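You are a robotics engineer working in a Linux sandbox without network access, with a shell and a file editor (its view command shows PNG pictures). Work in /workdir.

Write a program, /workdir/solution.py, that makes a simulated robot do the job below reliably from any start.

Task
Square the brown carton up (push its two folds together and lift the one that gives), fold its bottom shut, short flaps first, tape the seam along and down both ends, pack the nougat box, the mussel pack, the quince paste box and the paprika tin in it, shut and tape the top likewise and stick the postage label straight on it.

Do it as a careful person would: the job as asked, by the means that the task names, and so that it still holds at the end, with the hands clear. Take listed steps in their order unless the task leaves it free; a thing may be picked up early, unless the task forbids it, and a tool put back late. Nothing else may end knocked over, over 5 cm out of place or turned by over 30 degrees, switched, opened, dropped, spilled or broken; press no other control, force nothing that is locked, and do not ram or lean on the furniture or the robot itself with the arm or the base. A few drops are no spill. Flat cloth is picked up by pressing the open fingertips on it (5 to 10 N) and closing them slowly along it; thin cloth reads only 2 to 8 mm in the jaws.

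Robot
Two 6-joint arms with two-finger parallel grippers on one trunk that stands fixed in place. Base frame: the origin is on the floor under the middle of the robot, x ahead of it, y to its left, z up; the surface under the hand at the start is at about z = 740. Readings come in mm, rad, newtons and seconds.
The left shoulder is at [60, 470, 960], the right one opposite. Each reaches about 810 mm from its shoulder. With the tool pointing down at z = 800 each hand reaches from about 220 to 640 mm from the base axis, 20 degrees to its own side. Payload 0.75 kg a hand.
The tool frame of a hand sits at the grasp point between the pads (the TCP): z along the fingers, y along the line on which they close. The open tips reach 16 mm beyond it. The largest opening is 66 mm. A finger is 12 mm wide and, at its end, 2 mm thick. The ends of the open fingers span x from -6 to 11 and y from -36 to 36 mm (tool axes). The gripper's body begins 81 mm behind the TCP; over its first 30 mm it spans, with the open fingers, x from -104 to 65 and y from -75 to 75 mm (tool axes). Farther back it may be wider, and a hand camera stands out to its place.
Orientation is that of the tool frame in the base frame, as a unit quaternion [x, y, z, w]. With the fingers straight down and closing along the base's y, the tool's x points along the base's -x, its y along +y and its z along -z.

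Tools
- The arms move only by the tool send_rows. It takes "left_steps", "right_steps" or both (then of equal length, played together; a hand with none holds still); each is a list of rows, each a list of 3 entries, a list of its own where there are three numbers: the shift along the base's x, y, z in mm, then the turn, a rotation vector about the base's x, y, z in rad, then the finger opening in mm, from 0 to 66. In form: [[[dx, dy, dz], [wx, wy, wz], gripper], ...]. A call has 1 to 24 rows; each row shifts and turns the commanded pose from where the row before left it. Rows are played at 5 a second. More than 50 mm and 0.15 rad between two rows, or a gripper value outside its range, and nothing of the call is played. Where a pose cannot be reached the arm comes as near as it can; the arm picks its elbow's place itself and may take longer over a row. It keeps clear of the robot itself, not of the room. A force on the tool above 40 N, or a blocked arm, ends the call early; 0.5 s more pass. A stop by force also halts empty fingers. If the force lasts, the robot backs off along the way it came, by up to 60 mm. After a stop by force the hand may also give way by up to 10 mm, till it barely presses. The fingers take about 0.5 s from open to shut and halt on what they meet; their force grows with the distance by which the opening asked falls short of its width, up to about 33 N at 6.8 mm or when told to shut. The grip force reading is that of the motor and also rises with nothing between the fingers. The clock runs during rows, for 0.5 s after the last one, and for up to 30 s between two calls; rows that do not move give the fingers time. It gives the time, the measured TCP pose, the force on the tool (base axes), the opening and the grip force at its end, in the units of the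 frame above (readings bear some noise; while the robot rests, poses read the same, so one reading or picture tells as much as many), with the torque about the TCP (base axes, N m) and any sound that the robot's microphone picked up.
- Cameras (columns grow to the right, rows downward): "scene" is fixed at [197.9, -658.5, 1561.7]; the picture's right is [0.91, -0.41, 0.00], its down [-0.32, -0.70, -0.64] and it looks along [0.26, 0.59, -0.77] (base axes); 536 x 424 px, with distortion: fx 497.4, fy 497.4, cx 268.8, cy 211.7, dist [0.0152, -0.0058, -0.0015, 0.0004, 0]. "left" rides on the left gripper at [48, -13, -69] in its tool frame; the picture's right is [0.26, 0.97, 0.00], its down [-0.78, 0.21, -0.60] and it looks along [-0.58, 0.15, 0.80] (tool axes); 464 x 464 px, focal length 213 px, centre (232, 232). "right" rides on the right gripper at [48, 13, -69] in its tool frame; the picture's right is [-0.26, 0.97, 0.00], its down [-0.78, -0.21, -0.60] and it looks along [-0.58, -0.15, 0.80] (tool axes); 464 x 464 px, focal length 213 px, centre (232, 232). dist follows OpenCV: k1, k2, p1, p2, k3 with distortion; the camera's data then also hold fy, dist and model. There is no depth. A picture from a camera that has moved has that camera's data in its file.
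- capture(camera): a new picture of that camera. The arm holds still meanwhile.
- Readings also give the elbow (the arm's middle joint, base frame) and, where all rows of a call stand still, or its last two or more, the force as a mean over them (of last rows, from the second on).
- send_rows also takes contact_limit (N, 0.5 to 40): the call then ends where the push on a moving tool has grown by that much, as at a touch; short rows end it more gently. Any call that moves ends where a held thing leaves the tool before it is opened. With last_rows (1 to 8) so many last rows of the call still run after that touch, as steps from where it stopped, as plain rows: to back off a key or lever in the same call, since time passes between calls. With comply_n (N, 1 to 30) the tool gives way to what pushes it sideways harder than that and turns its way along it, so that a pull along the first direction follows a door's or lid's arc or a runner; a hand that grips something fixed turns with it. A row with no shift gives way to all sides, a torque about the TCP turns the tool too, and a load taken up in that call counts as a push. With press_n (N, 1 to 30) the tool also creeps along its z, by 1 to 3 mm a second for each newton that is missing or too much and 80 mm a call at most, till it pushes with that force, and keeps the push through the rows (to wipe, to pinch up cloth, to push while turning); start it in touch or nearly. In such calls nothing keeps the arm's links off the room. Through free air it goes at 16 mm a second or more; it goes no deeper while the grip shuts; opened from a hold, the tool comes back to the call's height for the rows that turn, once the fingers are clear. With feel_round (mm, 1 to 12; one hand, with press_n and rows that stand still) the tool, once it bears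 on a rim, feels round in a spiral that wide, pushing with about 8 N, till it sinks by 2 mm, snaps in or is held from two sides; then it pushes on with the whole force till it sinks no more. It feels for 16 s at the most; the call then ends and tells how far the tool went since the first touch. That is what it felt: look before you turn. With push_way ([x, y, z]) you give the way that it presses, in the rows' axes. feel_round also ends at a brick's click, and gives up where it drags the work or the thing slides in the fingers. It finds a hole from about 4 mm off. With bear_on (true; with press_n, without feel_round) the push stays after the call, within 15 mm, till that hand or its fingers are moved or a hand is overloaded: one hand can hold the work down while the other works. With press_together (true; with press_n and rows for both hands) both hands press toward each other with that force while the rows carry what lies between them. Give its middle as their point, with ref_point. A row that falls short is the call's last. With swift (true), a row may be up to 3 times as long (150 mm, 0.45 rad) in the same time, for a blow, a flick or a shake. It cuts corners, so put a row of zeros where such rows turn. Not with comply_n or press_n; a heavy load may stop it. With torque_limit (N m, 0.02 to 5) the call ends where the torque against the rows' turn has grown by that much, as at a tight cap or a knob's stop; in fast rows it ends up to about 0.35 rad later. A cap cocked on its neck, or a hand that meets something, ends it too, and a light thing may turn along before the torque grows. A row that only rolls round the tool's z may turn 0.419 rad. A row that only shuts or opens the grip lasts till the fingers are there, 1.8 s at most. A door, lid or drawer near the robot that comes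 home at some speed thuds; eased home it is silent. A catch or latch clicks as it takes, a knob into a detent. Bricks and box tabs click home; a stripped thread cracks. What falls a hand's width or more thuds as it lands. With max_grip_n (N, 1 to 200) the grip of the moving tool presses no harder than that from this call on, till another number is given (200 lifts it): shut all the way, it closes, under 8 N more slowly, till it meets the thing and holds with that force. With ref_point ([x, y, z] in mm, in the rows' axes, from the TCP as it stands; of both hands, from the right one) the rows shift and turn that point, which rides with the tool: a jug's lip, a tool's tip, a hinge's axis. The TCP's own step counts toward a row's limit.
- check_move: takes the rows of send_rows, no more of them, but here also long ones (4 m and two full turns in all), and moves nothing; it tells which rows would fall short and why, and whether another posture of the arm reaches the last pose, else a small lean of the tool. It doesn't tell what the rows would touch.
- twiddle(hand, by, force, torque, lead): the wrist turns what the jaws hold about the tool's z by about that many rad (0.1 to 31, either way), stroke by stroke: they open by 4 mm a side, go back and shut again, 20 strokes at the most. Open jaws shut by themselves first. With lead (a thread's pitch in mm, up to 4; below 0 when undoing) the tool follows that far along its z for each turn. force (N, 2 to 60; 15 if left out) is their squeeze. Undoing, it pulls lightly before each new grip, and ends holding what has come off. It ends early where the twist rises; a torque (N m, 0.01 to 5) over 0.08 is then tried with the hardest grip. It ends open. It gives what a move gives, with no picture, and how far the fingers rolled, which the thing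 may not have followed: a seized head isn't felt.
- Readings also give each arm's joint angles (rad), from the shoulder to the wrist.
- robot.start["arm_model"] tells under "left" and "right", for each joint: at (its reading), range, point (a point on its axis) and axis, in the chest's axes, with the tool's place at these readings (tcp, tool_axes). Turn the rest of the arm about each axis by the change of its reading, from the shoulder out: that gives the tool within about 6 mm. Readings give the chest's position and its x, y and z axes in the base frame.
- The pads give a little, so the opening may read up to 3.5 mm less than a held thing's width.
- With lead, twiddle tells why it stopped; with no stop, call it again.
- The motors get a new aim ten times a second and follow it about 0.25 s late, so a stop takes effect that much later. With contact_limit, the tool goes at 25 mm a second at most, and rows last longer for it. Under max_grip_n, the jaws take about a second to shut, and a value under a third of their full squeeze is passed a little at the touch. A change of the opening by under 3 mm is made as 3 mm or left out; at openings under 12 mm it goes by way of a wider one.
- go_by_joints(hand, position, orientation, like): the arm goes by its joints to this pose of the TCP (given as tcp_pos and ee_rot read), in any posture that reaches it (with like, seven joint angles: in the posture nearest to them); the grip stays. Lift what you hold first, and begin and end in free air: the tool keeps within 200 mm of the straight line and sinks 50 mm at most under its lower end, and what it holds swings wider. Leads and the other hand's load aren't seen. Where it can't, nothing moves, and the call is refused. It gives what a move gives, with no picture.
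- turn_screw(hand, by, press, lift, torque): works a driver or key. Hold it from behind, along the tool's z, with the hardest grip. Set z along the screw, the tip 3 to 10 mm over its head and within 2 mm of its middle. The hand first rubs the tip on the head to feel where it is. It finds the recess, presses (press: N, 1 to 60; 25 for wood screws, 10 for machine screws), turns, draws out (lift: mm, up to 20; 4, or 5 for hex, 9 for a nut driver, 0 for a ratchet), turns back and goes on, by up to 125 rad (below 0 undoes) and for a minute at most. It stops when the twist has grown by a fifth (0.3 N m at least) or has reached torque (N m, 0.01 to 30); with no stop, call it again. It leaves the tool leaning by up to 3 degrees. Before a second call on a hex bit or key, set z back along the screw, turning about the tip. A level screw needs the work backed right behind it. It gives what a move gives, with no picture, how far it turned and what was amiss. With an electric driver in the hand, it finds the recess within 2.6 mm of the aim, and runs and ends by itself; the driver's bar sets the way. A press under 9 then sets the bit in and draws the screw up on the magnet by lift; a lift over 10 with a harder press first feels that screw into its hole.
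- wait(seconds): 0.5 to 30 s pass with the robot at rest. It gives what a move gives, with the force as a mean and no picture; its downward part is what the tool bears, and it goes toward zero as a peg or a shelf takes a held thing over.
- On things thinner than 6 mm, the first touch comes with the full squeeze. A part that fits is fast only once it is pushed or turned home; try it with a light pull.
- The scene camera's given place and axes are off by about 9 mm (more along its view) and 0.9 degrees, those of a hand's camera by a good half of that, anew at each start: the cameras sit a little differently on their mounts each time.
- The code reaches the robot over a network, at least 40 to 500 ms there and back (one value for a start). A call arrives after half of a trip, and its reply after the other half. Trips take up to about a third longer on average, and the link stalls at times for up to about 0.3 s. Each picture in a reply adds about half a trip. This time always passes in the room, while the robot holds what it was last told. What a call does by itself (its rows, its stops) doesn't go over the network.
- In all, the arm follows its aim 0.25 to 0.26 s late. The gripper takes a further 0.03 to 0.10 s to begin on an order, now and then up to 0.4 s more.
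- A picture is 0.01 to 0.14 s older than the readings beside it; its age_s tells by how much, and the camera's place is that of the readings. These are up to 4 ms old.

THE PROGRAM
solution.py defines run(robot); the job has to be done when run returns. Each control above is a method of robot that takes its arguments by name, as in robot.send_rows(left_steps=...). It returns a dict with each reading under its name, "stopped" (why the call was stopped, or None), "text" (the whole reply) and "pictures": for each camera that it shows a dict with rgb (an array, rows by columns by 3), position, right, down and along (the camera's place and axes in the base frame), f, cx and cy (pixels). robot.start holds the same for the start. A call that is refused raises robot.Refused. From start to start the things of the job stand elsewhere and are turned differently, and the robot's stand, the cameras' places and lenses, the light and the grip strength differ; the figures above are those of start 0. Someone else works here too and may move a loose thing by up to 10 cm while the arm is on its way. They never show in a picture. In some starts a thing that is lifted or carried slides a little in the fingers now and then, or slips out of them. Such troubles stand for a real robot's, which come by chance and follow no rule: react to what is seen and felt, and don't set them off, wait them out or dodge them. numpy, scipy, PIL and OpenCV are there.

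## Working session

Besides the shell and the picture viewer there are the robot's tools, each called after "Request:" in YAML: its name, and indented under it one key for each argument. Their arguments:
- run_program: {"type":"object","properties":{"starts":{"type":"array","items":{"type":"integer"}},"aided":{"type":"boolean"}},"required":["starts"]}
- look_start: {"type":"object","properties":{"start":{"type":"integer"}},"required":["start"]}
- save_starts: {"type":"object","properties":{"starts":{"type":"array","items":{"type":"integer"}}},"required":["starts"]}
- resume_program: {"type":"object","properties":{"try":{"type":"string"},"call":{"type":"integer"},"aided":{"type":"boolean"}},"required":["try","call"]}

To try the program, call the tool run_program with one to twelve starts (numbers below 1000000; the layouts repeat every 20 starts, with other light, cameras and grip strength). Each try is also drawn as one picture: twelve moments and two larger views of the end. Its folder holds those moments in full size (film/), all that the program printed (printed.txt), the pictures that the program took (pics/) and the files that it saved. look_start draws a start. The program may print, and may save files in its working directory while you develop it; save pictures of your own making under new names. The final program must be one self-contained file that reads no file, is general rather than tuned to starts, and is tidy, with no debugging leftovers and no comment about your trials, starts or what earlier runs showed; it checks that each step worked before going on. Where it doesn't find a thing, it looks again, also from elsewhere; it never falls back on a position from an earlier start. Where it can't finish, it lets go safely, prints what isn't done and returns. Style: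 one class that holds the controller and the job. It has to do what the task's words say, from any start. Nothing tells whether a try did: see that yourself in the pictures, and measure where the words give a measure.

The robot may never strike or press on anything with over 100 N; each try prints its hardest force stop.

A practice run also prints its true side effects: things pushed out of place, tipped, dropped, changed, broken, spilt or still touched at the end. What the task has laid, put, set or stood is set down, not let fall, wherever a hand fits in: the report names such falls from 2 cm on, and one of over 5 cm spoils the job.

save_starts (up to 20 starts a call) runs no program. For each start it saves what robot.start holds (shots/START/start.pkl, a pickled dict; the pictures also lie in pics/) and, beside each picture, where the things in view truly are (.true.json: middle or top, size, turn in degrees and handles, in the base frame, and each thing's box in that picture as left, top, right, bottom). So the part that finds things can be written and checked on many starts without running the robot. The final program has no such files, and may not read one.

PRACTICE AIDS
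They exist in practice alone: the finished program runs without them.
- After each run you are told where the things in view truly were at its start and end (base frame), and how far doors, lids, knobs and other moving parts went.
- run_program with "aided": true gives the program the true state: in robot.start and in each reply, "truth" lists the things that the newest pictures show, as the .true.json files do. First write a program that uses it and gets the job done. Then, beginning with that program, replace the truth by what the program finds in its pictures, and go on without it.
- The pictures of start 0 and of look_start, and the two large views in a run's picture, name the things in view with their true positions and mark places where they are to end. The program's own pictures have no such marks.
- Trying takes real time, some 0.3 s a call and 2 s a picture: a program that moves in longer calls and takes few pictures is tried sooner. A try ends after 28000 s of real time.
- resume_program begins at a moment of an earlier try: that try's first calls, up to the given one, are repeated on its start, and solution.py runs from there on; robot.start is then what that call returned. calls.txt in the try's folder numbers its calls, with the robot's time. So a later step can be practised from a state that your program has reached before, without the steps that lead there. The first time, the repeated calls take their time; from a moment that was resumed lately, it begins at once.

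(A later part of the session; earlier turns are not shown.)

```bash
cd /workdir && cat src/35_handling.py src/40_places.py src/50_square.py
```

```text
    # ------------------------------------------------------------------ taking things and letting go
    # A stroke that takes a thing begins: over it, close to it, at it, lifted a little, lifted clear.

    def approach(self, name, plan):
        """Brings a hand close to a thing, with a last look on the way; gives the stroke that plan made for it."""
        for _ in range(4):
            stroke = plan()
            self.begin(stroke, busy=self.pushing())
            moved = self.spot(name, [self.snapshot(stroke.hand)])
            if moved is None:
                self.find_again(name)
            elif moved < 15:
                stroke, before = plan(), stroke
                if stroke.hand == before.hand and np.abs(stroke.q[0] - before.q[0]).max() < 0.6:
                    self.trace([stroke], [1])
                    self.settle(stroke.hand, tolerance=1.5)
                    return stroke
        raise RuntimeError(f"the {name} cannot be got at")

    def set_about(self, *strokes):
        """Takes hands to the starts of strokes at the carton, and makes sure that it has stayed where it was."""
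        self.begin(*strokes)
        self.settle(*(stroke.hand for stroke in strokes))
        self.check_carton([self.snapshot(camera) for camera in CAMERAS])

    def pinch_flap(self):
        self.set_grip("right", 0, max_grip_n=200)
        if not 0.8 < self.gap("right") < 8:
            self.set_grip("right", 36)
            raise RuntimeError("the flap was missed")

    def grasp(self, name, stroke, width, force, balls):
        """Goes on to a thing, grips it and lifts it."""
        hand = stroke.hand
        self.trace([stroke], [2], 10)
        if norm(self.pose(hand)[0] - stroke.pos[2]) > 9:
            raise RuntimeError(f"the fingers did not get round the {name}")
        self.settle(hand)
        self.set_grip(hand, 0, 5, max_grip_n=force)
        if abs(self.gap(hand) - width) > 4.5:
            self.set_grip(hand, stroke.opening)
            raise RuntimeError(f"the {name} was missed")
        self.held[hand], self.load[hand] = name, balls
        if name != "gun" or name not in self.homes:
            self.homes[name] = stroke, self.things[name]
        self.world = {key: b for key, b in self.world.items() if not key.startswith(name)}
        self.trace([stroke], [3], 6)
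        self.trace([stroke], [4], 15)

    def let_go(self, hand, opening):
        self.set_grip(hand, opening, 4)
        self.unload(hand)

    def unload(self, hand):
        self.load[hand], self.point[hand] = np.zeros((0, 4)), TIP
        return self.held.pop(hand)

    def put_back(self, hand):
        """Sets what a hand holds down where it was taken from; the gun, where it lay at first."""
        name = self.held[hand]
        stroke, thing = self.homes[name]
        self.travel(hand, stroke.q[4], pace=0.7)
        self.trace([stroke], [3])
        self.settle(hand)
        self.glide({hand: [(stroke.pos[2] - 3 * Z, stroke.rot[2])]}, 6)
        self.let_go(hand, stroke.opening)
        self.note(name, thing.shape, thing.place)
        self.trace([stroke], [1, 0])

    def withdraw(self, hand):
        """Stops a hand pushing or pinching, and backs it off by the freest way."""
        if self.push[hand].any():
            self.press({hand: np.zeros(3)}, 2)
        if hand not in self.held:
            self.point[hand] = TIP
        if hand not in self.held and self.gap(hand) > 1.5 and self.grip[hand] < OPEN:
            self.set_grip(hand, min(self.gap(hand) + 25, OPEN))
        pos, rot = self.goal(hand)
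        if self.clearance(hand, self.joints(hand)) > 30:
            return
        back = -rot[:, 2]
        ways = unit(np.array([Z, back, Z + back, Z + 2 * back * [1, 1, 0], 3 * Z + back]))
        q = inverse(hand, pos + ways[:, None] * np.linspace(5, 70, 14)[:, None], np.broadcast_to(rot, (5, 14, 3, 3)),
                    self.aim[hand][4] + self.offset[hand][4] < 0)
        room = self.clearance(hand, np.nan_to_num(q))
        merit = np.where(np.isnan(q).any((1, 2)), -np.inf, (room + 4 * np.minimum(room, 0)).mean(-1) + 6 * ways[:, 2])
        self.shift(hand, 70 * ways[np.argmax(merit)], step=15)

    def free_hands(self):
        """Gets both hands clear and empty; gives the things that have slipped from them, and where."""
        lost = [(self.tip(hand), self.unload(hand)) for hand in list(self.held)
                if self.held[hand] != "label" and self.gap(hand) < 10]
        for step in (self.withdraw, self.withdraw, self.put_back):
            for hand in ("right", "left"):
                if step == self.withdraw or hand in self.held:
                    with suppress(*self.troubles):
                        step(hand)
        return lost

    def attempt(self, step, *arguments):
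        """Tries a step; where it fails, frees the hands and looks how things stand.

        A step for which no way was found makes the plans from then on accept a little less room.
        """
        before, readings = self.carton, self.now
        try:
            step(*arguments)
        except self.troubles as trouble:
            print(f"{step.__name__}: {trouble}")
            self.daring = min(self.daring + 3 * (self.now is readings), 9)
            for point, name in self.free_hands():
                self.find_again(name, point)
            self.see_anyhow(before)
    # ------------------------------------------------------------------ finding room for the carton

    def room_for(self, points):
        """How far sets of points stay from the other things, and from hanging too far over the table's edge."""
        room = np.where(points[..., 2] < self.table + 15, points[..., 0] - self.table_edge + 40, 100)
        for name, b in self.world.items():
            if not name.startswith(("carton", "table")):
                room = np.minimum(room, box_distance(b, points))
        return room.min(-1)

    def strain(self, plan, carton):
        """How hard it would be to carry out a plan with the carton there."""
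        room = self.room_for(carton_points(carton))
        self.imagine(carton)
        try:
            return sum(stroke.strain for stroke in plan(carton)) + 0.2 * max(25 - room, 0) if room > -3 else np.inf
        except RuntimeError:
            return np.inf
        finally:
            self.imagine(self.carton)

    def best_place(self, plan, usual, spread):
        """The carton at the place (x, y, yaw) that suits a plan best, here or about the usual one, and the strain there."""
        points = carton_points(put_at(self.carton, 0, 0, 0))
        here = vec(*self.carton.pos[:2], usual[2] + wrap(heading(self.carton.rot[:, 0]) - usual[2], 180))
        best, least, spread = here, self.strain(plan, self.carton), vec(*spread)
        for turn_of_search in range(12):
            wide = np.isinf(least) or not turn_of_search
            places = self.rng.normal(size=(900, 3)) * spread * np.linspace(0, 1, 900)[:, None] ** 0.25
            places += np.array([usual, usual, here] * 300) if wide else best
            room = self.room_for(placed(points, np.insert(places, 2, 0, axis=1)))
            for place in places[room > 3][:40 if wide else 16]:
                strain = self.strain(plan, put_at(self.carton, *place))
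                if strain < least:
                    best, least = place, strain
            self.daring = min(self.daring + 3 * (np.isinf(least) and turn_of_search > 5), 9)
            spread = spread * (1 if np.isinf(least) else 0.6)
            if spread[1] < 8:
                break
        if np.isinf(least):
            raise RuntimeError("there is no room to work on the carton")
        return best, least

    def bring(self, plan, move, usual, spread=(35, 60, 10), slack=2.5):
        """Moves the carton until it stands well for a plan."""
        place, least = self.best_place(plan, usual, spread)
        for attempt in range(7):
            if self.strain(plan, self.carton) < least + slack + attempt:
                return
            self.attempt(move, put_at(self.carton, *place))

    def reach_toward(self, plan, target):
        """Plans to move the carton to a target, or else as near as it can go; gives where to, and the strokes."""
        def to_go(carton):
            return norm(carton.pos - target.pos) + 150 * norm(rotvec(carton.rot @ target.rot.T))

        def room(carton):
            return min(self.room_for(carton_points(on_the_way(self.carton, carton, part))) for part in (0.25, 0.5, 0.75, 1))

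        stops = [on_the_way(self.carton, target, part) for part in (1, 0.75, 0.5, 0.3)]
        stops += [put_at(stop, *vec(*stop.pos[:2], heading(stop.rot[:, 0])) + self.rng.normal(size=3) * (25, 25, 5))
                  for stop in stops * 12]
        least = min(room(self.carton), 2) - 2
        for there in sorted(stops, key=to_go):
            if to_go(there) < 0.85 * to_go(self.carton) and room(there) > least:
                with suppress(RuntimeError):
                    return there, plan(self.carton, there)
        raise RuntimeError("the carton cannot be moved there")

    def plan_drag(self, carton, target, hands=SIDE):
        """A fingertip of each hand presses on top of the carton; the right one alone can shift it, but not turn it."""
        strokes, tops = [], [top_spots(on_the_way(carton, target, part)) for part in (0, 0, 0, 0.5, 1, 1)]
        off = tops[0] - tops[0].mean(0)
        cost = (norm(off).max() - norm(off)) / 60 if len(hands) > 1 else norm(off)
        for hand in hands:
            rot, tilt, _, _ = tool_options([5, 18, 28, 37, 46], heading(carton.pos - shoulder(hand)) + np.arange(-80, 81, 20))
            i, k = grid(np.arange(len(rot)), np.arange(len(off)))
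            pos = np.stack([touching(top[k] + z * Z, Z, rot[i]) for top, z in zip(tops, (50, 8, 0, 0, 0, 60))], 1)
            strokes.append(self.choose(hand, pos, rot[i, None], tilt[i] / 15 + cost[k], 15, opening=0,
                                       touch=("table", "carton", "board"), beside=strokes and strokes[0]))
            taken = off[k[strokes[-1].index]]
            cost = np.where(norm(off - taken) > 100, norm(off + taken) / 50, np.inf)
        return strokes

    def drag(self, target):
        """Slides the flat or the shut carton over the table under the fingertips."""
        try:
            there, strokes = self.reach_toward(self.plan_drag, target)
        except RuntimeError:
            there, strokes = self.reach_toward(lambda *ends: self.plan_drag(*ends, ["right"]),
                                               changed(target, rot=self.carton.rot))
        hands = [stroke.hand for stroke in strokes]
        self.set_about(*strokes)
        self.trace(strokes, [1])
        self.settle(*hands)
        self.trace(strokes, [2], 3, pushes=dict.fromkeys(hands, -(11 if self.inside else 5) * Z))
        self.trace(strokes, [3, 4], 8)
        self.believe(there)
        self.press(dict.fromkeys(hands, np.zeros(3)), 2)
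        self.trace(strokes, [5])
        if there.angle < 20:
            self.see_anyhow(there)
        else:
            self.see_carton()

    def plan_carry(self, carton, target):
        end, poses, costs = upper_end(carton), [], []
        side, skew, roll = grid([-40, -20, 0, 20, 40], [-45, -30, -15, 0, 15, 30, 45], [0, 180])
        for index in (FRONT, BACK):
            path = []
            for part, lift, back in ((0, 0, 40), (0, 0, 0), (0, 6, 0), (0.33, 6, 0), (0.67, 6, 0), (1, 6, 0), (1, 0, 0),
                                     (1, 0, 45)):
                f = flap(on_the_way(carton, target, part), end, index)
                rot = astride(f, skew, roll)
                pos = f.hinge + f.way * (FLAP - 12) + f.out * BOARD / 2 + np.outer(side, f.along)
                path.append((pos + lift * Z - back * rot[..., 2], rot))
            poses.append(stacked(path))
            costs.append(crowding("right", *path[1], carton) + np.abs(skew) / 30 + np.abs(side) / 30)
        pos, rot = map(np.concatenate, zip(*poses))
        return self.choose("right", pos, rot, np.concatenate(costs), opening=36, ignore=("carton",))

    def carry(self, target):
        """Moves the open carton by one of its long flaps."""
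        there, stroke = self.reach_toward(self.plan_carry, target)
        self.set_about(stroke)
        self.trace([stroke], [1], 15)
        self.pinch_flap()
        self.trace([stroke], range(2, 7), 15)
        self.believe(there)
        self.set_grip("right", 36)
        self.trace([stroke], [7])
        self.see_carton(loose=[upper_end(there)], shear=10 * (there.flaps[BOTTOM].max() < 60))
    # ------------------------------------------------------------------ squaring the carton up

    def plan_open(self, flat):
        """The left tips stop one fold and later its wall; a tip of the right hand pushes the other fold and lifts it."""
        along, across, _ = flat.rot.T
        fold = flat.pos * [1, 1, 0] + self.table * Z - ((LENGTH + WIDTH) / 2 + 10) * along
        tilt, aside, side, roll = grid([22, 24, 27], np.arange(-40, 41, 10), [-36, -18, 0, 18, 36], [0, 180])
        rot, raised = (frame(np.outer(np.tan(np.radians(lean)), along) + np.outer(np.tan(np.radians(aside)), across) - Z,
                             x=along) @ spin(Z, roll) for lean in (tilt, tilt * 0 + 33))
        left_side = np.outer(side, across)
        low = touching(fold + left_side, -along, rot) + touching(np.zeros(3), Z, rot) + rot @ TIP
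        early, late, right_side, roll = grid([12, 18, 24], [25, 35, 45], [-36, 0, 36], [0, 180])
        left, right, cost = [], [], 0.0

        def pad(ahead, height, part):
            tool = frame(tilted(early + part * (late - early), heading(-along)), y=along)
            point = fold + ahead * along + np.outer(right_side, across) + height * Z
            right.append((point - tool @ (TIP + OPEN / 2 * Y), tool @ spin(Z, roll)))

        for ahead, height in ((377, 45), (377, 0), (352, 0)):
            left.append((low + height * Z, rot))
            pad(ahead, height, 0)
        for angle, push, climb in ((13, 3, 0), (35, 3, 0), (55, 6, 0), (70, 6, 22), (85, 6, 42), (100, 6, 58), (85, 3, 58),
                                   (70, 0, 58), (52, -4, 58)):
            carton = self.opened(flat, angle)
            w = wall(carton, LEFT)
            point = w.middle + left_side + BOARD * w.out + (WIDTH / 2 - climb) * w.along
            left.append((touching(point, w.out, raised), raised) if climb else (low, rot))
            cost = np.maximum(cost, crowding("left", *left[-1], carton))
            way = vec(LENGTH + WIDTH * np.cos(np.radians(angle)), WIDTH * np.sin(np.radians(angle)))
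            pad(*(way - push * unit(way) - (0, 5)), np.clip((angle - 14) / 50, 0, 1))
        left.append((left[-1][0] + 70 * Z - 30 * along, raised))
        pad(LENGTH + 135, 185, 1)
        cost = cost + np.abs(tilt - 24) / 3 + np.abs(aside) / 15 + np.abs(side) / 30
        limits = dict(want=12, least=0, touch=("table", "board"), ignore=("carton",))
        return [self.choose("left", *stacked(left), cost, opening=0, **limits),
                self.choose("right", *stacked(right), np.abs(early - 18) / 6 + np.abs(late - 35) / 15 + np.abs(right_side) / 30,
                            **limits)]

    def opened(self, flat, angle=48.0):
        """The carton as it should lie once it is opened."""
        back = 10 + WIDTH / 2 * (1 - np.cos(np.radians(angle)))
        return set_on(changed(flat, pos=flat.pos - back * flat.rot[:, 0], angle=angle), self.table)

    def buckle(self, strokes, along, height):
        """Squeezes the folds together, the right hand at a height, and lifts one; tells whether the carton gave."""
        def squeeze(force):
            return {"left": force * along - 8 * Z, "right": -force * along}

        def span():
            return norm(self.tip("left") - self.tip("right"))

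        right = strokes[1]
        right.pos[:, 2] += height - right.pos[2, 2]
        self.trace(strokes, [1], pushes=squeeze(0))
        self.trace(strokes, [2], 4)
        for _ in range(3):
            short = height - self.pose("right")[0][2]
            if abs(short) > 0.8:
                right.pos[:, 2] += short * (1 if short > 0 else 0.5)
                self.trace(strokes, [2, 2])
        self.press(squeeze(6))
        flat = span()
        for marks, force in (([3], 12), ([3] * 6, 22), ([4], 5)):
            self.trace(strokes, marks, 6.5, pushes=squeeze(force))
            if self.pose("left")[0][2] > strokes[0].pos[2, 2] + 4.5:
                raise RuntimeError("the left tips went over the fold")
        if span() < flat - 8:
            return True
        self.trace(strokes, [2], 10, pushes=squeeze(0))
        return False

    def open_up(self):
        flat, strokes = self.carton, self.plan_open(self.carton)
        right, along = strokes[1], flat.rot[:, 0]
        self.set_about(*strokes)
        self.point["right"] = TIP + OPEN / 2 * Y * np.sign(along @ right.rot[1] @ Y)
        self.glide({s.hand: [(s.pos[1] + 8 * Z, s.rot[1])] for s in strokes}, 7)
        self.touch_down()
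        for stroke in strokes:
            stroke.pos[:, 2] += self.pose(stroke.hand)[0][2] - stroke.pos[1, 2]
        ground = right.pos[1, 2]
        if not any(self.buckle(strokes, along, ground + higher) for higher in (8.5, 7, 10, 5.5)):
            raise RuntimeError("the carton did not open")
        self.trace(strokes, [5], 7, pushes={"left": -8 * Z, "right": np.zeros(3)})
        if norm(self.pose("right")[0] - right.pos[5]) > 16:
            raise RuntimeError("the carton did not open far")
        self.trace(strokes, [6], 7, pushes={"left": np.zeros(3)})
        self.trace(strokes, [7, 8], 7)
        self.call("wait", seconds=3)
        self.trace(strokes, range(9, 12), 7)
        self.believe(self.opened(flat))
        self.trace(strokes, [12])
        self.point["right"] = TIP
        self.see_carton(shear=30)

    def plan_stand(self, lying, target):
        """The right hand lifts the upper flap of the near end until the carton stands on its far end."""
        along = lying.rot[:, 0]
        far = flap(target, TOP, FRONT)
        pivot = far.hinge + FLAP * far.way
        side, skew, bend, roll = grid([-60, -30, 0, 30], np.arange(-75, 76, 15), np.arange(0, 51, 10), [0, 180])
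        start = turned(target, spin(along, 90), pivot)

        def pinch(carton, bend):
            f = flap(carton, BOTTOM, BACK, 0)
            rot = spin(f.along, bend)
            return (f.hinge + rot @ (f.way * (FLAP - 10) + f.out * BOARD / 2) + np.outer(side, f.along),
                    rot @ astride(f, skew, roll))

        pos, rot = pinch(lying, 0 * bend)[0], pinch(lying, bend)[1]
        path = [(pos - 45 * rot[..., 2], rot), (pos, rot), pinch(lying, bend)]
        for angle in (15, 30, 45, 60, 75, 90):
            carton = turned(target, spin(along, 90 - angle), pivot)
            carton.pos = carton.pos + (lying.pos - start.pos) * max(1 - angle / 60, 0) + 10 * Z * (angle < 60)
            path.append(pinch(carton, bend * max(1 - angle / 45, 0)))
        path.append((path[-1][0] - 45 * path[-1][1][..., 2], path[-1][1]))
        cost = crowding("right", *path[1], lying) + crowding("right", *path[-2], target)
        cost += bend / 12 + 3 * (bend > 30) + np.abs(skew) / 50 + np.abs(side + 15) / 50
        return [self.choose("right", *stacked(path), cost, opening=44, ignore=("carton",))]

    def stood(self, lying):
        carton = set_on(turned(lying, spin(lying.rot[:, 0], -90)), self.table)
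        return changed(carton, pos=carton.pos + X * (np.clip(carton.pos[0], self.table_edge + 120, 420) - carton.pos[0]))

    def stand_up(self):
        target = self.stood(self.carton)
        stroke, = self.plan_stand(self.carton, target)
        self.set_about(stroke)
        self.trace([stroke], [1], 15)
        self.trace([stroke], [2], 5, grips={"right": 14})
        self.pinch_flap()
        self.trace([stroke], range(3, 9), 15)
        self.believe(target)
        self.set_grip("right", 36)
        self.trace([stroke], [9])
        self.see_carton(shear=30)

    def plan_bend(self, carton):
        """The right hand holds the back wall by its flap while the left one pushes the folds well past square."""
        angles = [carton.angle] * 2 + list(np.linspace(carton.angle, 150, 7)[1:]) + [115, 90, 72, 72]
        side, skew, roll = grid([-40, -20, 0, 20], [-30, -15, 0, 15, 30, 45], [0, 180])
        tilt, aside, left_roll = grid([40, 50, 60], [-30, -15, 0, 15, 30], [0, 180])
        right, left, right_cost, left_cost = [], [], 0.0, 0.0
        for j, angle in enumerate(angles):
            there, off = changed(carton, angle=angle), 45 * (j in (0, len(angles) - 1))
            f = flap(there, BOTTOM, BACK, 0)
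            rot = astride(f, skew, roll)
            right.append((f.hinge + f.way * (FLAP - 16) + f.out * BOARD / 2 + np.outer(side, f.along)
                          - off * rot[..., 2], rot))
            f = flap(there, BOTTOM, LEFT, 0)
            rot = frame(tilted(tilt, heading(carton.rot[:, 0] - f.out) + aside), x=-Z) @ spin(Z, left_roll)
            point = f.hinge + 35 * f.way + 36 * f.along + f.out * (BOARD + 10 * (j < 2 or j > 9)) + off * (Z + 0.4 * f.out)
            left.append((touching(point, f.out, rot), rot))
            if j in (1, 4, 7):
                right_cost = np.maximum(right_cost, crowding("right", *right[-1], there))
                left_cost = np.maximum(left_cost, crowding("left", *left[-1], there))
        right = self.choose("right", *stacked(right), right_cost + np.abs(skew - 10) / 30 + np.abs(side + 20) / 40,
                            opening=36, ignore=("carton",))
        left = self.choose("left", *stacked(left), left_cost + np.abs(tilt - 50) / 15 + np.abs(aside) / 30,
                           opening=0, ignore=("carton",), beside=right)
        return [right, left]

    def bend_square(self):
        strokes = self.plan_bend(self.carton)
        self.set_about(*strokes)
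        self.trace(strokes, [1], 15)
        self.pinch_flap()
        self.trace(strokes, range(2, 8), 8)
        self.call("wait", seconds=5)
        self.trace(strokes, range(8, 11), 10)
        self.believe(changed(self.carton, angle=76.0))
        self.set_grip("right", 36)
        self.trace(strokes, [11])
        self.see_carton(shear=20, loose=[BOTTOM])

    def square_up(self):
        def whole_plan(flat):
            lying = self.opened(flat, 42.0)
            return self.plan_open(flat) + self.plan_stand(lying, self.stood(lying))

        for _ in range(12):
            if self.carton.angle < 20 and self.carton.rot[2, 2] > 0.9:
                self.bring(whole_plan, self.drag, (420, -230, -75), (45, 70, 20))
                self.attempt(self.open_up)
            elif self.carton.rot[2, 1] > -0.9:
                self.attempt(self.stand_up)
            elif self.carton.angle < 68:
                self.bring(self.plan_bend, self.carry, (*self.carton.pos[:2], heading(self.carton.rot[:, 0])))
                self.attempt(self.bend_square)
            else:
                return
        raise RuntimeError("the carton does not stand square")
```

```bash
cd /workdir && cat src/60_shut.py src/90_job.py
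```

```text
    # ------------------------------------------------------------------ shutting and taping an end

    def plan_crease(self, carton, index):
        """One finger sweeps a short flap in; then both pinch it against its wall, so that it stays down."""
        end = upper_end(carton)
        upright, start = flap(carton, end, index, 0), min(carton.flaps[end, index], 50)
        axis = np.cross(upright.way, -upright.out)
        side, skew, late_skew, roll = grid([-15, 0, 15], [-20, 0, 20], [-30, -15, 0, 15, 30], [0, 180])
        path, gaps = [], []

        def add(point, tilt, gap, skew, flank=0):
            rot, normal = spin(axis, tilt) @ astride(upright, skew, roll), spin(axis, tilt) @ upright.out
            across = gap / 2 + 0.37 * flank + 2 * (flank > 0)
            path.append((point + np.outer(side, upright.along) + across * normal - (TIP[2] - flank) * rot[..., 2], rot))
            gaps.append(gap)

        for more, least, above, outside in ((0, -90, 45, 6), (0, -90, 10, 6), (10, 12, -8, 0), (20, 30, -8, 0),
                                            (22, 48, -6, 0), (24, 60, -4, 0)):
            f = flap(carton, end, index, max(start + more, least))
            add(f.hinge + BOARD * f.out + FLAP * f.way + above * Z + outside * upright.out, 42, OPEN, skew, 22)
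        for angle, tilt, part, spare in ((75, 28, 0, 30), (90, 10, 0.3, 30), (105, -8, 0.7, 30), (122, -20, 1, 12),
                                         (137, -25, 1, 3), (152 if end == BOTTOM else 148, -25, 1, 0)):
            f = flap(carton, end, index, angle)
            point = f.hinge + BOARD * f.out + (50 if angle < 100 else 46) * f.way
            gap = ((upright.hinge - point) @ upright.out + BOARD + spare) / np.cos(np.radians(tilt))
            add(point - 3 * Z * (angle < 110), tilt, min(OPEN, gap), skew + part * (late_skew - skew))
        for above, tilt in ((-5, -15), (25, -8), (85, -8)):
            add(upright.hinge - 40 * upright.out + above * Z, tilt, OPEN, late_skew)
        pos, rot = stacked(path)
        stroke = self.choose("right", pos, rot, (np.abs(skew) + np.abs(late_skew)) / 20 + np.abs(side) / 30, 14, -5,
                             opening=55, ignore=(f"carton flap {end}{index}",), touch=("carton wall",))
        return changed(stroke, gaps=gaps, opening=OPEN)

    def knead(self, stroke, mark):
        """Goes on to a waypoint while the fingers close on a flap that slides between them."""
        for _ in range(3):
            try:
                self.trace([stroke], [mark], 8, grips={"right": stroke.gaps[mark]})
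                return
            except RuntimeError as stop:
                if "left the tool" not in str(stop):
                    raise

    def crease(self, index):
        stroke, end = self.plan_crease(self.carton, index), upper_end(self.carton)
        self.set_about(stroke)
        self.trace([stroke], [1])
        self.settle("right")
        self.trace([stroke], range(2, 9), 8)
        self.believe(changed(folded(self.carton, end, {index: 88}), angle=88.0))
        for j in (9, 10, 11):
            self.knead(stroke, j)
        self.call("wait", seconds=4)
        self.trace([stroke], [12], 10, grips={"right": OPEN})
        self.trace([stroke], [13, 14])
        self.see_carton(loose=[end], shear=10 * (self.carton.flaps[BOTTOM, 4 - index] < 60))

    def plan_fold(self, carton):
        """Both hands lay the long flaps down together; the left one then goes on to hold them at the seam."""
        end, (top, ahead, left), strokes = upper_end(carton), lid(carton), []
        for hand, tilts, turns, best in (("left", [45, 52, 60, 68], [0, 15, 30], 60), ("right", [35, 45, 55], [-30, -15, 0], 45)):
            index, inward = long_sides(carton)[hand], heading(SIDE[hand] * left)
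            rot, tilt, azimuth, _ = tool_options(tilts, inward + vec(*turns))
            start = min(carton.flaps[end, index], 60)
            pos = [on_flap(flap(carton, end, index, angle), 1, rot) - 4 * Z * (angle == 90)
                   for angle in np.r_[start - 20, start - 20, np.linspace(start, 90, 10)]]
            pos[0] = pos[0] - 50 * rot[..., 2] + 20 * Z
            if hand == "left":
                pos.append(pos[-1] + 13 * Z)
                pos += [touching(top - 50 * ahead + aside * left + above * Z, Z, rot)
                        for aside, above in ((-18, 11), (-18, 0), (-18, 17), (52, 17), (52, 0), (80, 60))]
            else:
                pos.append(pos[-1] + 90 * Z - 40 * left)
            strokes.append(self.choose(hand, np.stack(pos, 1), rot[:, None], np.abs(tilt - best) / 10 + np.abs(azimuth - inward) / 40,
                                       12, 0, opening=0, ignore=(f"carton flap {end}",), touch=("carton wall",)))
        return strokes

    def fold_and_hold(self):
        """Shuts the long flaps and leaves the left hand bearing on them; gives that hand's stroke."""
        end, (left, right) = upper_end(self.carton), self.plan_fold(self.carton)
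        self.set_about(right, left)
        self.trace([left, right], [1], 20)
        self.trace([left, right], range(2, 12), 10, pushes=dict.fromkeys(SIDE, -3 * Z))
        self.press({"right": -16 * Z})
        self.trace([left], [12, 13, 14], 10)
        self.press({"left": -ANCHOR * Z, "right": np.zeros(3)})
        self.believe(changed(folded(self.carton, end, dict.fromkeys(range(4), 90)), angle=90.0))
        self.trace([right], [12])
        carton = self.see_carton(loose={end} - self.taped, hands=["right"])
        if carton.flaps[end, [FRONT, BACK]].min() < 72:
            raise RuntimeError("the long flaps did not shut")
        self.believe(folded(carton, end, dict.fromkeys(range(4), 90)))
        return left

    def plan_gun(self):
        place = self.things["gun"].place
        aside, veer, nod = grid(np.arange(-8, 9, 2), [-15, 0, 15], [-15, 0, 15])
        path = [(placed(GUN_GRIP, place) + vec(*off),
                 spin(Z, place[3] + aside + part * veer) @ spin(Y, part * nod) @ gun_hold())
                for off, part in (((-10, 0, 100), 1), ((-3, 0, 40), 0), ((0, 0, 0), 0), ((0, 0, 20), 0), ((0, 0, 120), 1))]
        return self.choose("right", *stacked(path), np.abs(aside) / 1.5 + (np.abs(veer) + np.abs(nod)) / 15, least=-20,
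                           opening=60, touch=("gun", "board of gun"))

    def take_gun(self):
        self.grasp("gun", self.approach("gun", self.plan_gun), GUN_WIDTH, 200, gun_load())
        self.point["right"] = (ROLLER - GUN_GRIP) @ gun_hold()

    def plan_tape(self, carton):
        marks = [(HALF_LONG + 40, 40, 0), (HALF_LONG + 30, -55, 0), (HALF_LONG + 12, 0, 0), (30, 12, 15), (-10, 12, 28),
                 (-40, 12, 42), (-70, 12, 52), (-HALF_LONG, 12, 61), (-HALF_LONG - 18, -38, 61), (-HALF_LONG - 12, -38, 48),
                 (-HALF_LONG - 35, -34, 40)]
        pos, rot = (np.array([column]) for column in zip(*(gun_pose(carton, *mark) for mark in marks)))
        load, self.load["right"] = self.load["right"], gun_load()
        try:
            return self.choose("right", pos, rot, least=-5, opening=GUN_WIDTH, ignore=("carton", "gun"))
        finally:
            self.load["right"] = load

    def roll_to(self, *marks, step=8.0, push=None):
        """Moves the gun's roller through marks along the seam, above the lid and of lean."""
        self.glide({"right": [gun_pose(self.carton, *mark) for mark in marks]}, step,
                   pushes=None if push is None else {"right": -push * Z})

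    def start_tape(self):
        """Rolls the tape up the far wall and onto the lid. The arm and the grip give way, so the roller is led well within the wall."""
        edge, (top, ahead, _), firm = HALF_LONG, lid(self.carton), 20 + self.firmer
        self.begin(self.plan_tape(self.carton), busy=("left",))
        self.roll_to((edge + 30, -49, 0), step=20)
        self.settle("right")
        self.heard = ""
        self.roll_to((edge + 14, -49, 0), (edge - firm, -41, 0), step=4)
        self.roll_to((edge - firm, 8, 0), (edge - firm, 16, 2))
        for above in (24, 30, 36, 42):
            self.roll_to((edge - 22, above, 4), step=4)
            if (self.tip("right") - top) @ ahead < edge - 15 and self.gap("right") < GUN_WIDTH + 0.7:
                break
        self.roll_to((edge - 27, above, 6))
        self.roll_to((edge - 28, 9, 8), step=4, push=6)
        if "rip" not in self.heard:
            self.roll_to((edge - 20, 60, 8), push=0)
            self.firmer = min(self.firmer + 4, 8)
            raise RuntimeError("the tape did not take")

    def run_tape(self, holding):
        """Rolls the tape on along the seam to the near edge.

        As the gun leans, it gives in the grip, and the hand sinks by as much as the roller lags.
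        """
        self.roll_to((30, 9, 15), step=12)
        level = self.tip("right")[2]
        self.taped.add(upper_end(self.carton))
        self.press({"left": np.zeros(3)}, 2)
        self.trace([holding], [15, 16, 17], 12)
        self.press({"left": -ANCHOR * Z}, 3)
        self.roll_to((-10, 9, 28), (-40, 9, 42), (18 - HALF_LONG, 9, 58), step=12, push=5)
        lag = 0.8 * np.clip(level - self.tip("right")[2], 0, 20)
        self.roll_to((6 - HALF_LONG - lag, 9, 61), step=5, push=3)
        self.end_tape(level)
        self.press({"left": np.zeros(3)}, 2)
        self.trace([holding], [18])

    def end_tape(self, level):
        """Rolls the tape down the near wall and cuts it; level is the roller's height on the lid.

        The gun droops by as much as it pries the jaws apart. The roller would catch on the near flap's
        crease, so it only dabs the tape on there and sets in again below.
        """
        edge, (top, ahead, _) = HALF_LONG, lid(self.carton)
        self.roll_to((-edge - 18, 22, 61), step=5, push=0)
        droop = 2 + 10 * np.clip(self.gap("right") - GUN_WIDTH, 0, 1.2)
        rim = np.clip(4 + level + droop - self.tip("right")[2], -4, 26)
        self.roll_to((-edge - 18, rim, 61), step=5)
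        self.heard = ""
        for firm in (8, 13, 18, 23):
            self.roll_to((firm - edge, rim, 61), step=4)
            if "rip" in self.heard or (self.tip("right") - top) @ ahead < firm - edge - 15:
                break
        self.roll_to((-edge - 15, rim, 61), (-edge - 15, rim - 10, 61), (firm + 2 - edge, rim - 10, 61), step=4)
        self.roll_to((firm + 2 - edge, rim - 38, 61), (firm + 4 - edge, rim - 38, 48), (-edge - 35, -30, 40))
        self.shift("right", vec(-10, 0, 110))

    def tape_cover(self):
        """The shares of the seam's halves and of the end walls' rims that show tape, as seen from both ends."""
        top, ahead, left = lid(self.carton)
        views = [self.peek("right", top + way * HALF_LONG * ahead, heading(way * ahead - 0.7 * left), 40, 200) for way in (1, -1)]
        return tape_shares(self.carton, upper_end(self.carton), views)

    def seal(self):
        holding = self.fold_and_hold()
        for tries_left in (2, 1, 0):
            try:
                self.take_gun()
                self.start_tape()
                break
            except RuntimeError:
                if not tries_left or not self.push["left"].any():
                    raise
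                self.withdraw("right")
                if "right" in self.held:
                    self.put_back("right")
        self.run_tape(holding)
        self.put_back("right")
        self.see_carton()
        if min(self.tape_cover(), default=1) < 0.7:
            self.firmer = min(self.firmer + 4, 8)
            raise RuntimeError("the tape does not reach down both ends")
        self.sealed.add(upper_end(self.carton))

    def shut(self, end):
        """Folds an end shut, short flaps first, and tapes it."""
        def begun():
            return self.carton.flaps[end, [FRONT, BACK]].max() > 25

        def whole_plan(carton):
            down = folded(changed(carton, angle=90.0), end, {LEFT: 88, RIGHT: 88})
            self.imagine(down)
            strokes = [self.plan_tape(down), *self.plan_fold(down)]
            if not begun():
                strokes += [self.plan_crease(folded(down, end, {index: 0}), index) for index in (RIGHT, LEFT)]
            shut = folded(down, end, dict.fromkeys(range(4), 90))
            if end == BOTTOM:
                return strokes + self.plan_turn(shut)
            return strokes + [Record(strain=min(self.strain(lambda k: [self.plan_label(k)], shut), 12) / 2)]

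        self.bring(whole_plan, self.carry, (375, -165, -20))
        for _ in range(10):
            flaps = self.carton.flaps[end]
            if self.strain(whole_plan, self.carton) == np.inf:
                self.bring(whole_plan, self.drag if flaps[[FRONT, BACK]].min() > 75 else self.carry, (375, -165, -20))
            elif not begun() and flaps[[RIGHT, LEFT]].min() < 78:
                self.attempt(self.crease, RIGHT if flaps[RIGHT] < 78 else LEFT)
            else:
                self.attempt(self.seal)
            if end in self.sealed:
                return
        raise RuntimeError("the end is not shut and taped")

    # ------------------------------------------------------------------ turning the carton over

    def plan_turn(self, carton):
        """The hands squeeze the long walls near the open end; the right one rolls the carton over about the left one's tip."""
        across = carton.rot[:, 2] * np.sign(carton.rot[1, 2])
        ahead, first = np.cross(across, Z), 0 if carton.rot[2, 1] < -0.7 else 90
        ways = [-1, 1] if first == 0 else [np.sign(np.cross(carton.rot[:, 1], Z) @ across)]
        pivot, rooms = carton.pos + 23 * carton.rot[:, 1], np.full(len(ways), np.inf)
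        marks = [(pivot + 60 * Z, 30, first), (pivot, 12, first), (pivot, 0, first)]
        for angle in range(first, 181, 15):
            swept = np.array([(carton_points(carton) - pivot) @ spin(across, way * (angle - first)).T for way in ways])
            height = max(16 - swept[..., 2].min(), np.interp(angle, (0, 90, 180), (120, 148, 120)))
            marks.append((vec(*pivot[:2], self.table + height), 0, angle))
            rooms = np.minimum(rooms, self.room_for(marks[-1][0] + swept))
        low = marks[-1][0] - 52 * Z
        marks += [(low, 0, 180), (low + 20 * Z, 14, 180), (low + 65 * Z, 40, 180)]
        rot, tilt, azimuth, roll = tool_options([45, 52, 60, 68], heading(-across) + vec(-15, 0, 15, 30),
                                                [0, 30, 60, 120, 150, 180, 210, 240, 300, 330])
        pos = np.stack([touching(centre + (HALF_WIDE + off) * across, across, rot) for centre, off, _ in marks], 1)
        cost = leaning_on("left", rot, across, 0) + np.abs(tilt - 55) / 12 + np.abs(azimuth - heading(-across)) / 30
        left = self.choose("left", pos, rot[:, None], cost, opening=0, ignore=("carton",))
        early, late, aside, k, roll = grid([15, 25, 35], [15, 25, 35], [-20, 0, 20], range(len(ways)), [0, 180])
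        way, path, cost = np.array(ways)[k], [], np.where(rooms > 10, np.maximum(28 - rooms, 0) / 4, np.inf)[k]
        for centre, off, angle in marks:
            tips = spin(across, way * angle) @ ahead
            dip = np.tan(np.radians((early if angle < 90 else late) * abs(np.cos(np.radians(angle)))))
            fingers = across - np.outer(dip, Z) + np.outer(np.tan(np.radians(aside * np.sin(np.radians(angle)))), ahead)
            rot = frame(fingers - tips * (fingers * tips).sum(-1, keepdims=True), y=tips) @ spin(Z, roll)
            path.append((touching(centre - (HALF_WIDE + off) * across, -across, rot, OPEN), rot))
        pos, rot = stacked(path)
        cost = cost + leaning_on("right", rot, -across, OPEN).max(-1) + (early + late + np.abs(aside)) / 20
        right = self.choose("right", pos, rot, cost, ignore=("carton",))
        return [left, changed(right, rolled=[set_on(turned(carton, spin(across, way[right.index] * (angle - first)), pivot), self.table)
                                             for angle in range(180, first, -90)])]

    def roll_over(self):
        start, strokes = self.carton, self.plan_turn(self.carton)
        across, last = start.rot[:, 2] * np.sign(start.rot[1, 2]), len(strokes[0].pos) - 1
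        upright, *midway = strokes[1].rolled
        self.set_about(*strokes)
        self.trace(strokes, [1])
        self.settle(*SIDE)
        self.trace(strokes, [2], 5)
        self.press({hand: 18 * SIDE[hand] * across for hand in SIDE})
        for stroke in strokes:
            stroke.pos += across * ((self.pose(stroke.hand)[0] - self.goal(stroke.hand)[0]) @ across)
        self.believe(upright)
        for j in range(3, last - 2):
            self.trace(strokes, [j], 12)
            if sum(SIDE[h] * (self.pose(h)[0] - self.goal(h)[0]) @ across for h in SIDE) > 22:
                self.press({hand: np.zeros(3) for hand in SIDE})
                self.glide({h: [(self.goal(h)[0] - 30 * SIDE[h] * across, self.goal(h)[1])] for h in SIDE})
                raise RuntimeError("the carton slid from the hands")
        self.lower(strokes[0].pos[last - 2, 2])
        self.press({hand: np.zeros(3) for hand in SIDE})
        self.trace(strokes, [last - 1, last])
        self.see_anyhow(start, *midway)

    def lower(self, lowest):
        """Lowers both hands until the table takes what they hold; fingers driven on down a wall would jam."""
        self.sink(SIDE, 8, pushes={hand: 0.7 * self.push[hand] for hand in SIDE})
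        free = self.held_up()
        while self.goal("left")[0][2] > lowest and (self.held_up() - free).min() < 3 and (self.held_up() - free).max() < 7:
            free = np.minimum(free, self.held_up())
            self.sink(SIDE, 4)

    def turn_over(self):
        for _ in range(5):
            if self.carton.rot[2, 1] > 0.9:
                return
            self.bring(self.plan_turn, self.drag, (375, -165, -10), slack=8)
            self.attempt(self.roll_over)
        raise RuntimeError("the carton does not stand on its bottom")
    # ------------------------------------------------------------------ the job

    def steps(self):
        return {"looking over the table": self.survey,
                "squaring the carton up": self.square_up,
                "shutting and taping its bottom": lambda: self.shut(BOTTOM),
                "turning it over": self.turn_over,
                "packing it": self.pack,
                "shutting and taping its top": lambda: self.shut(TOP),
                "sticking the label on": self.stick_label}

    def work(self):
        steps = self.steps()
        try:
            for name in list(steps):
                steps[name]()
                del steps[name]
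        except self.troubles as trouble:
            print(f"Stopped, as {trouble}. Not done: {', '.join(steps)}.")
        self.free_hands()
        for hand in SIDE:
            with suppress(*self.troubles):
                self.rest(hand)


def run(robot):
    Packer(robot).work()
```

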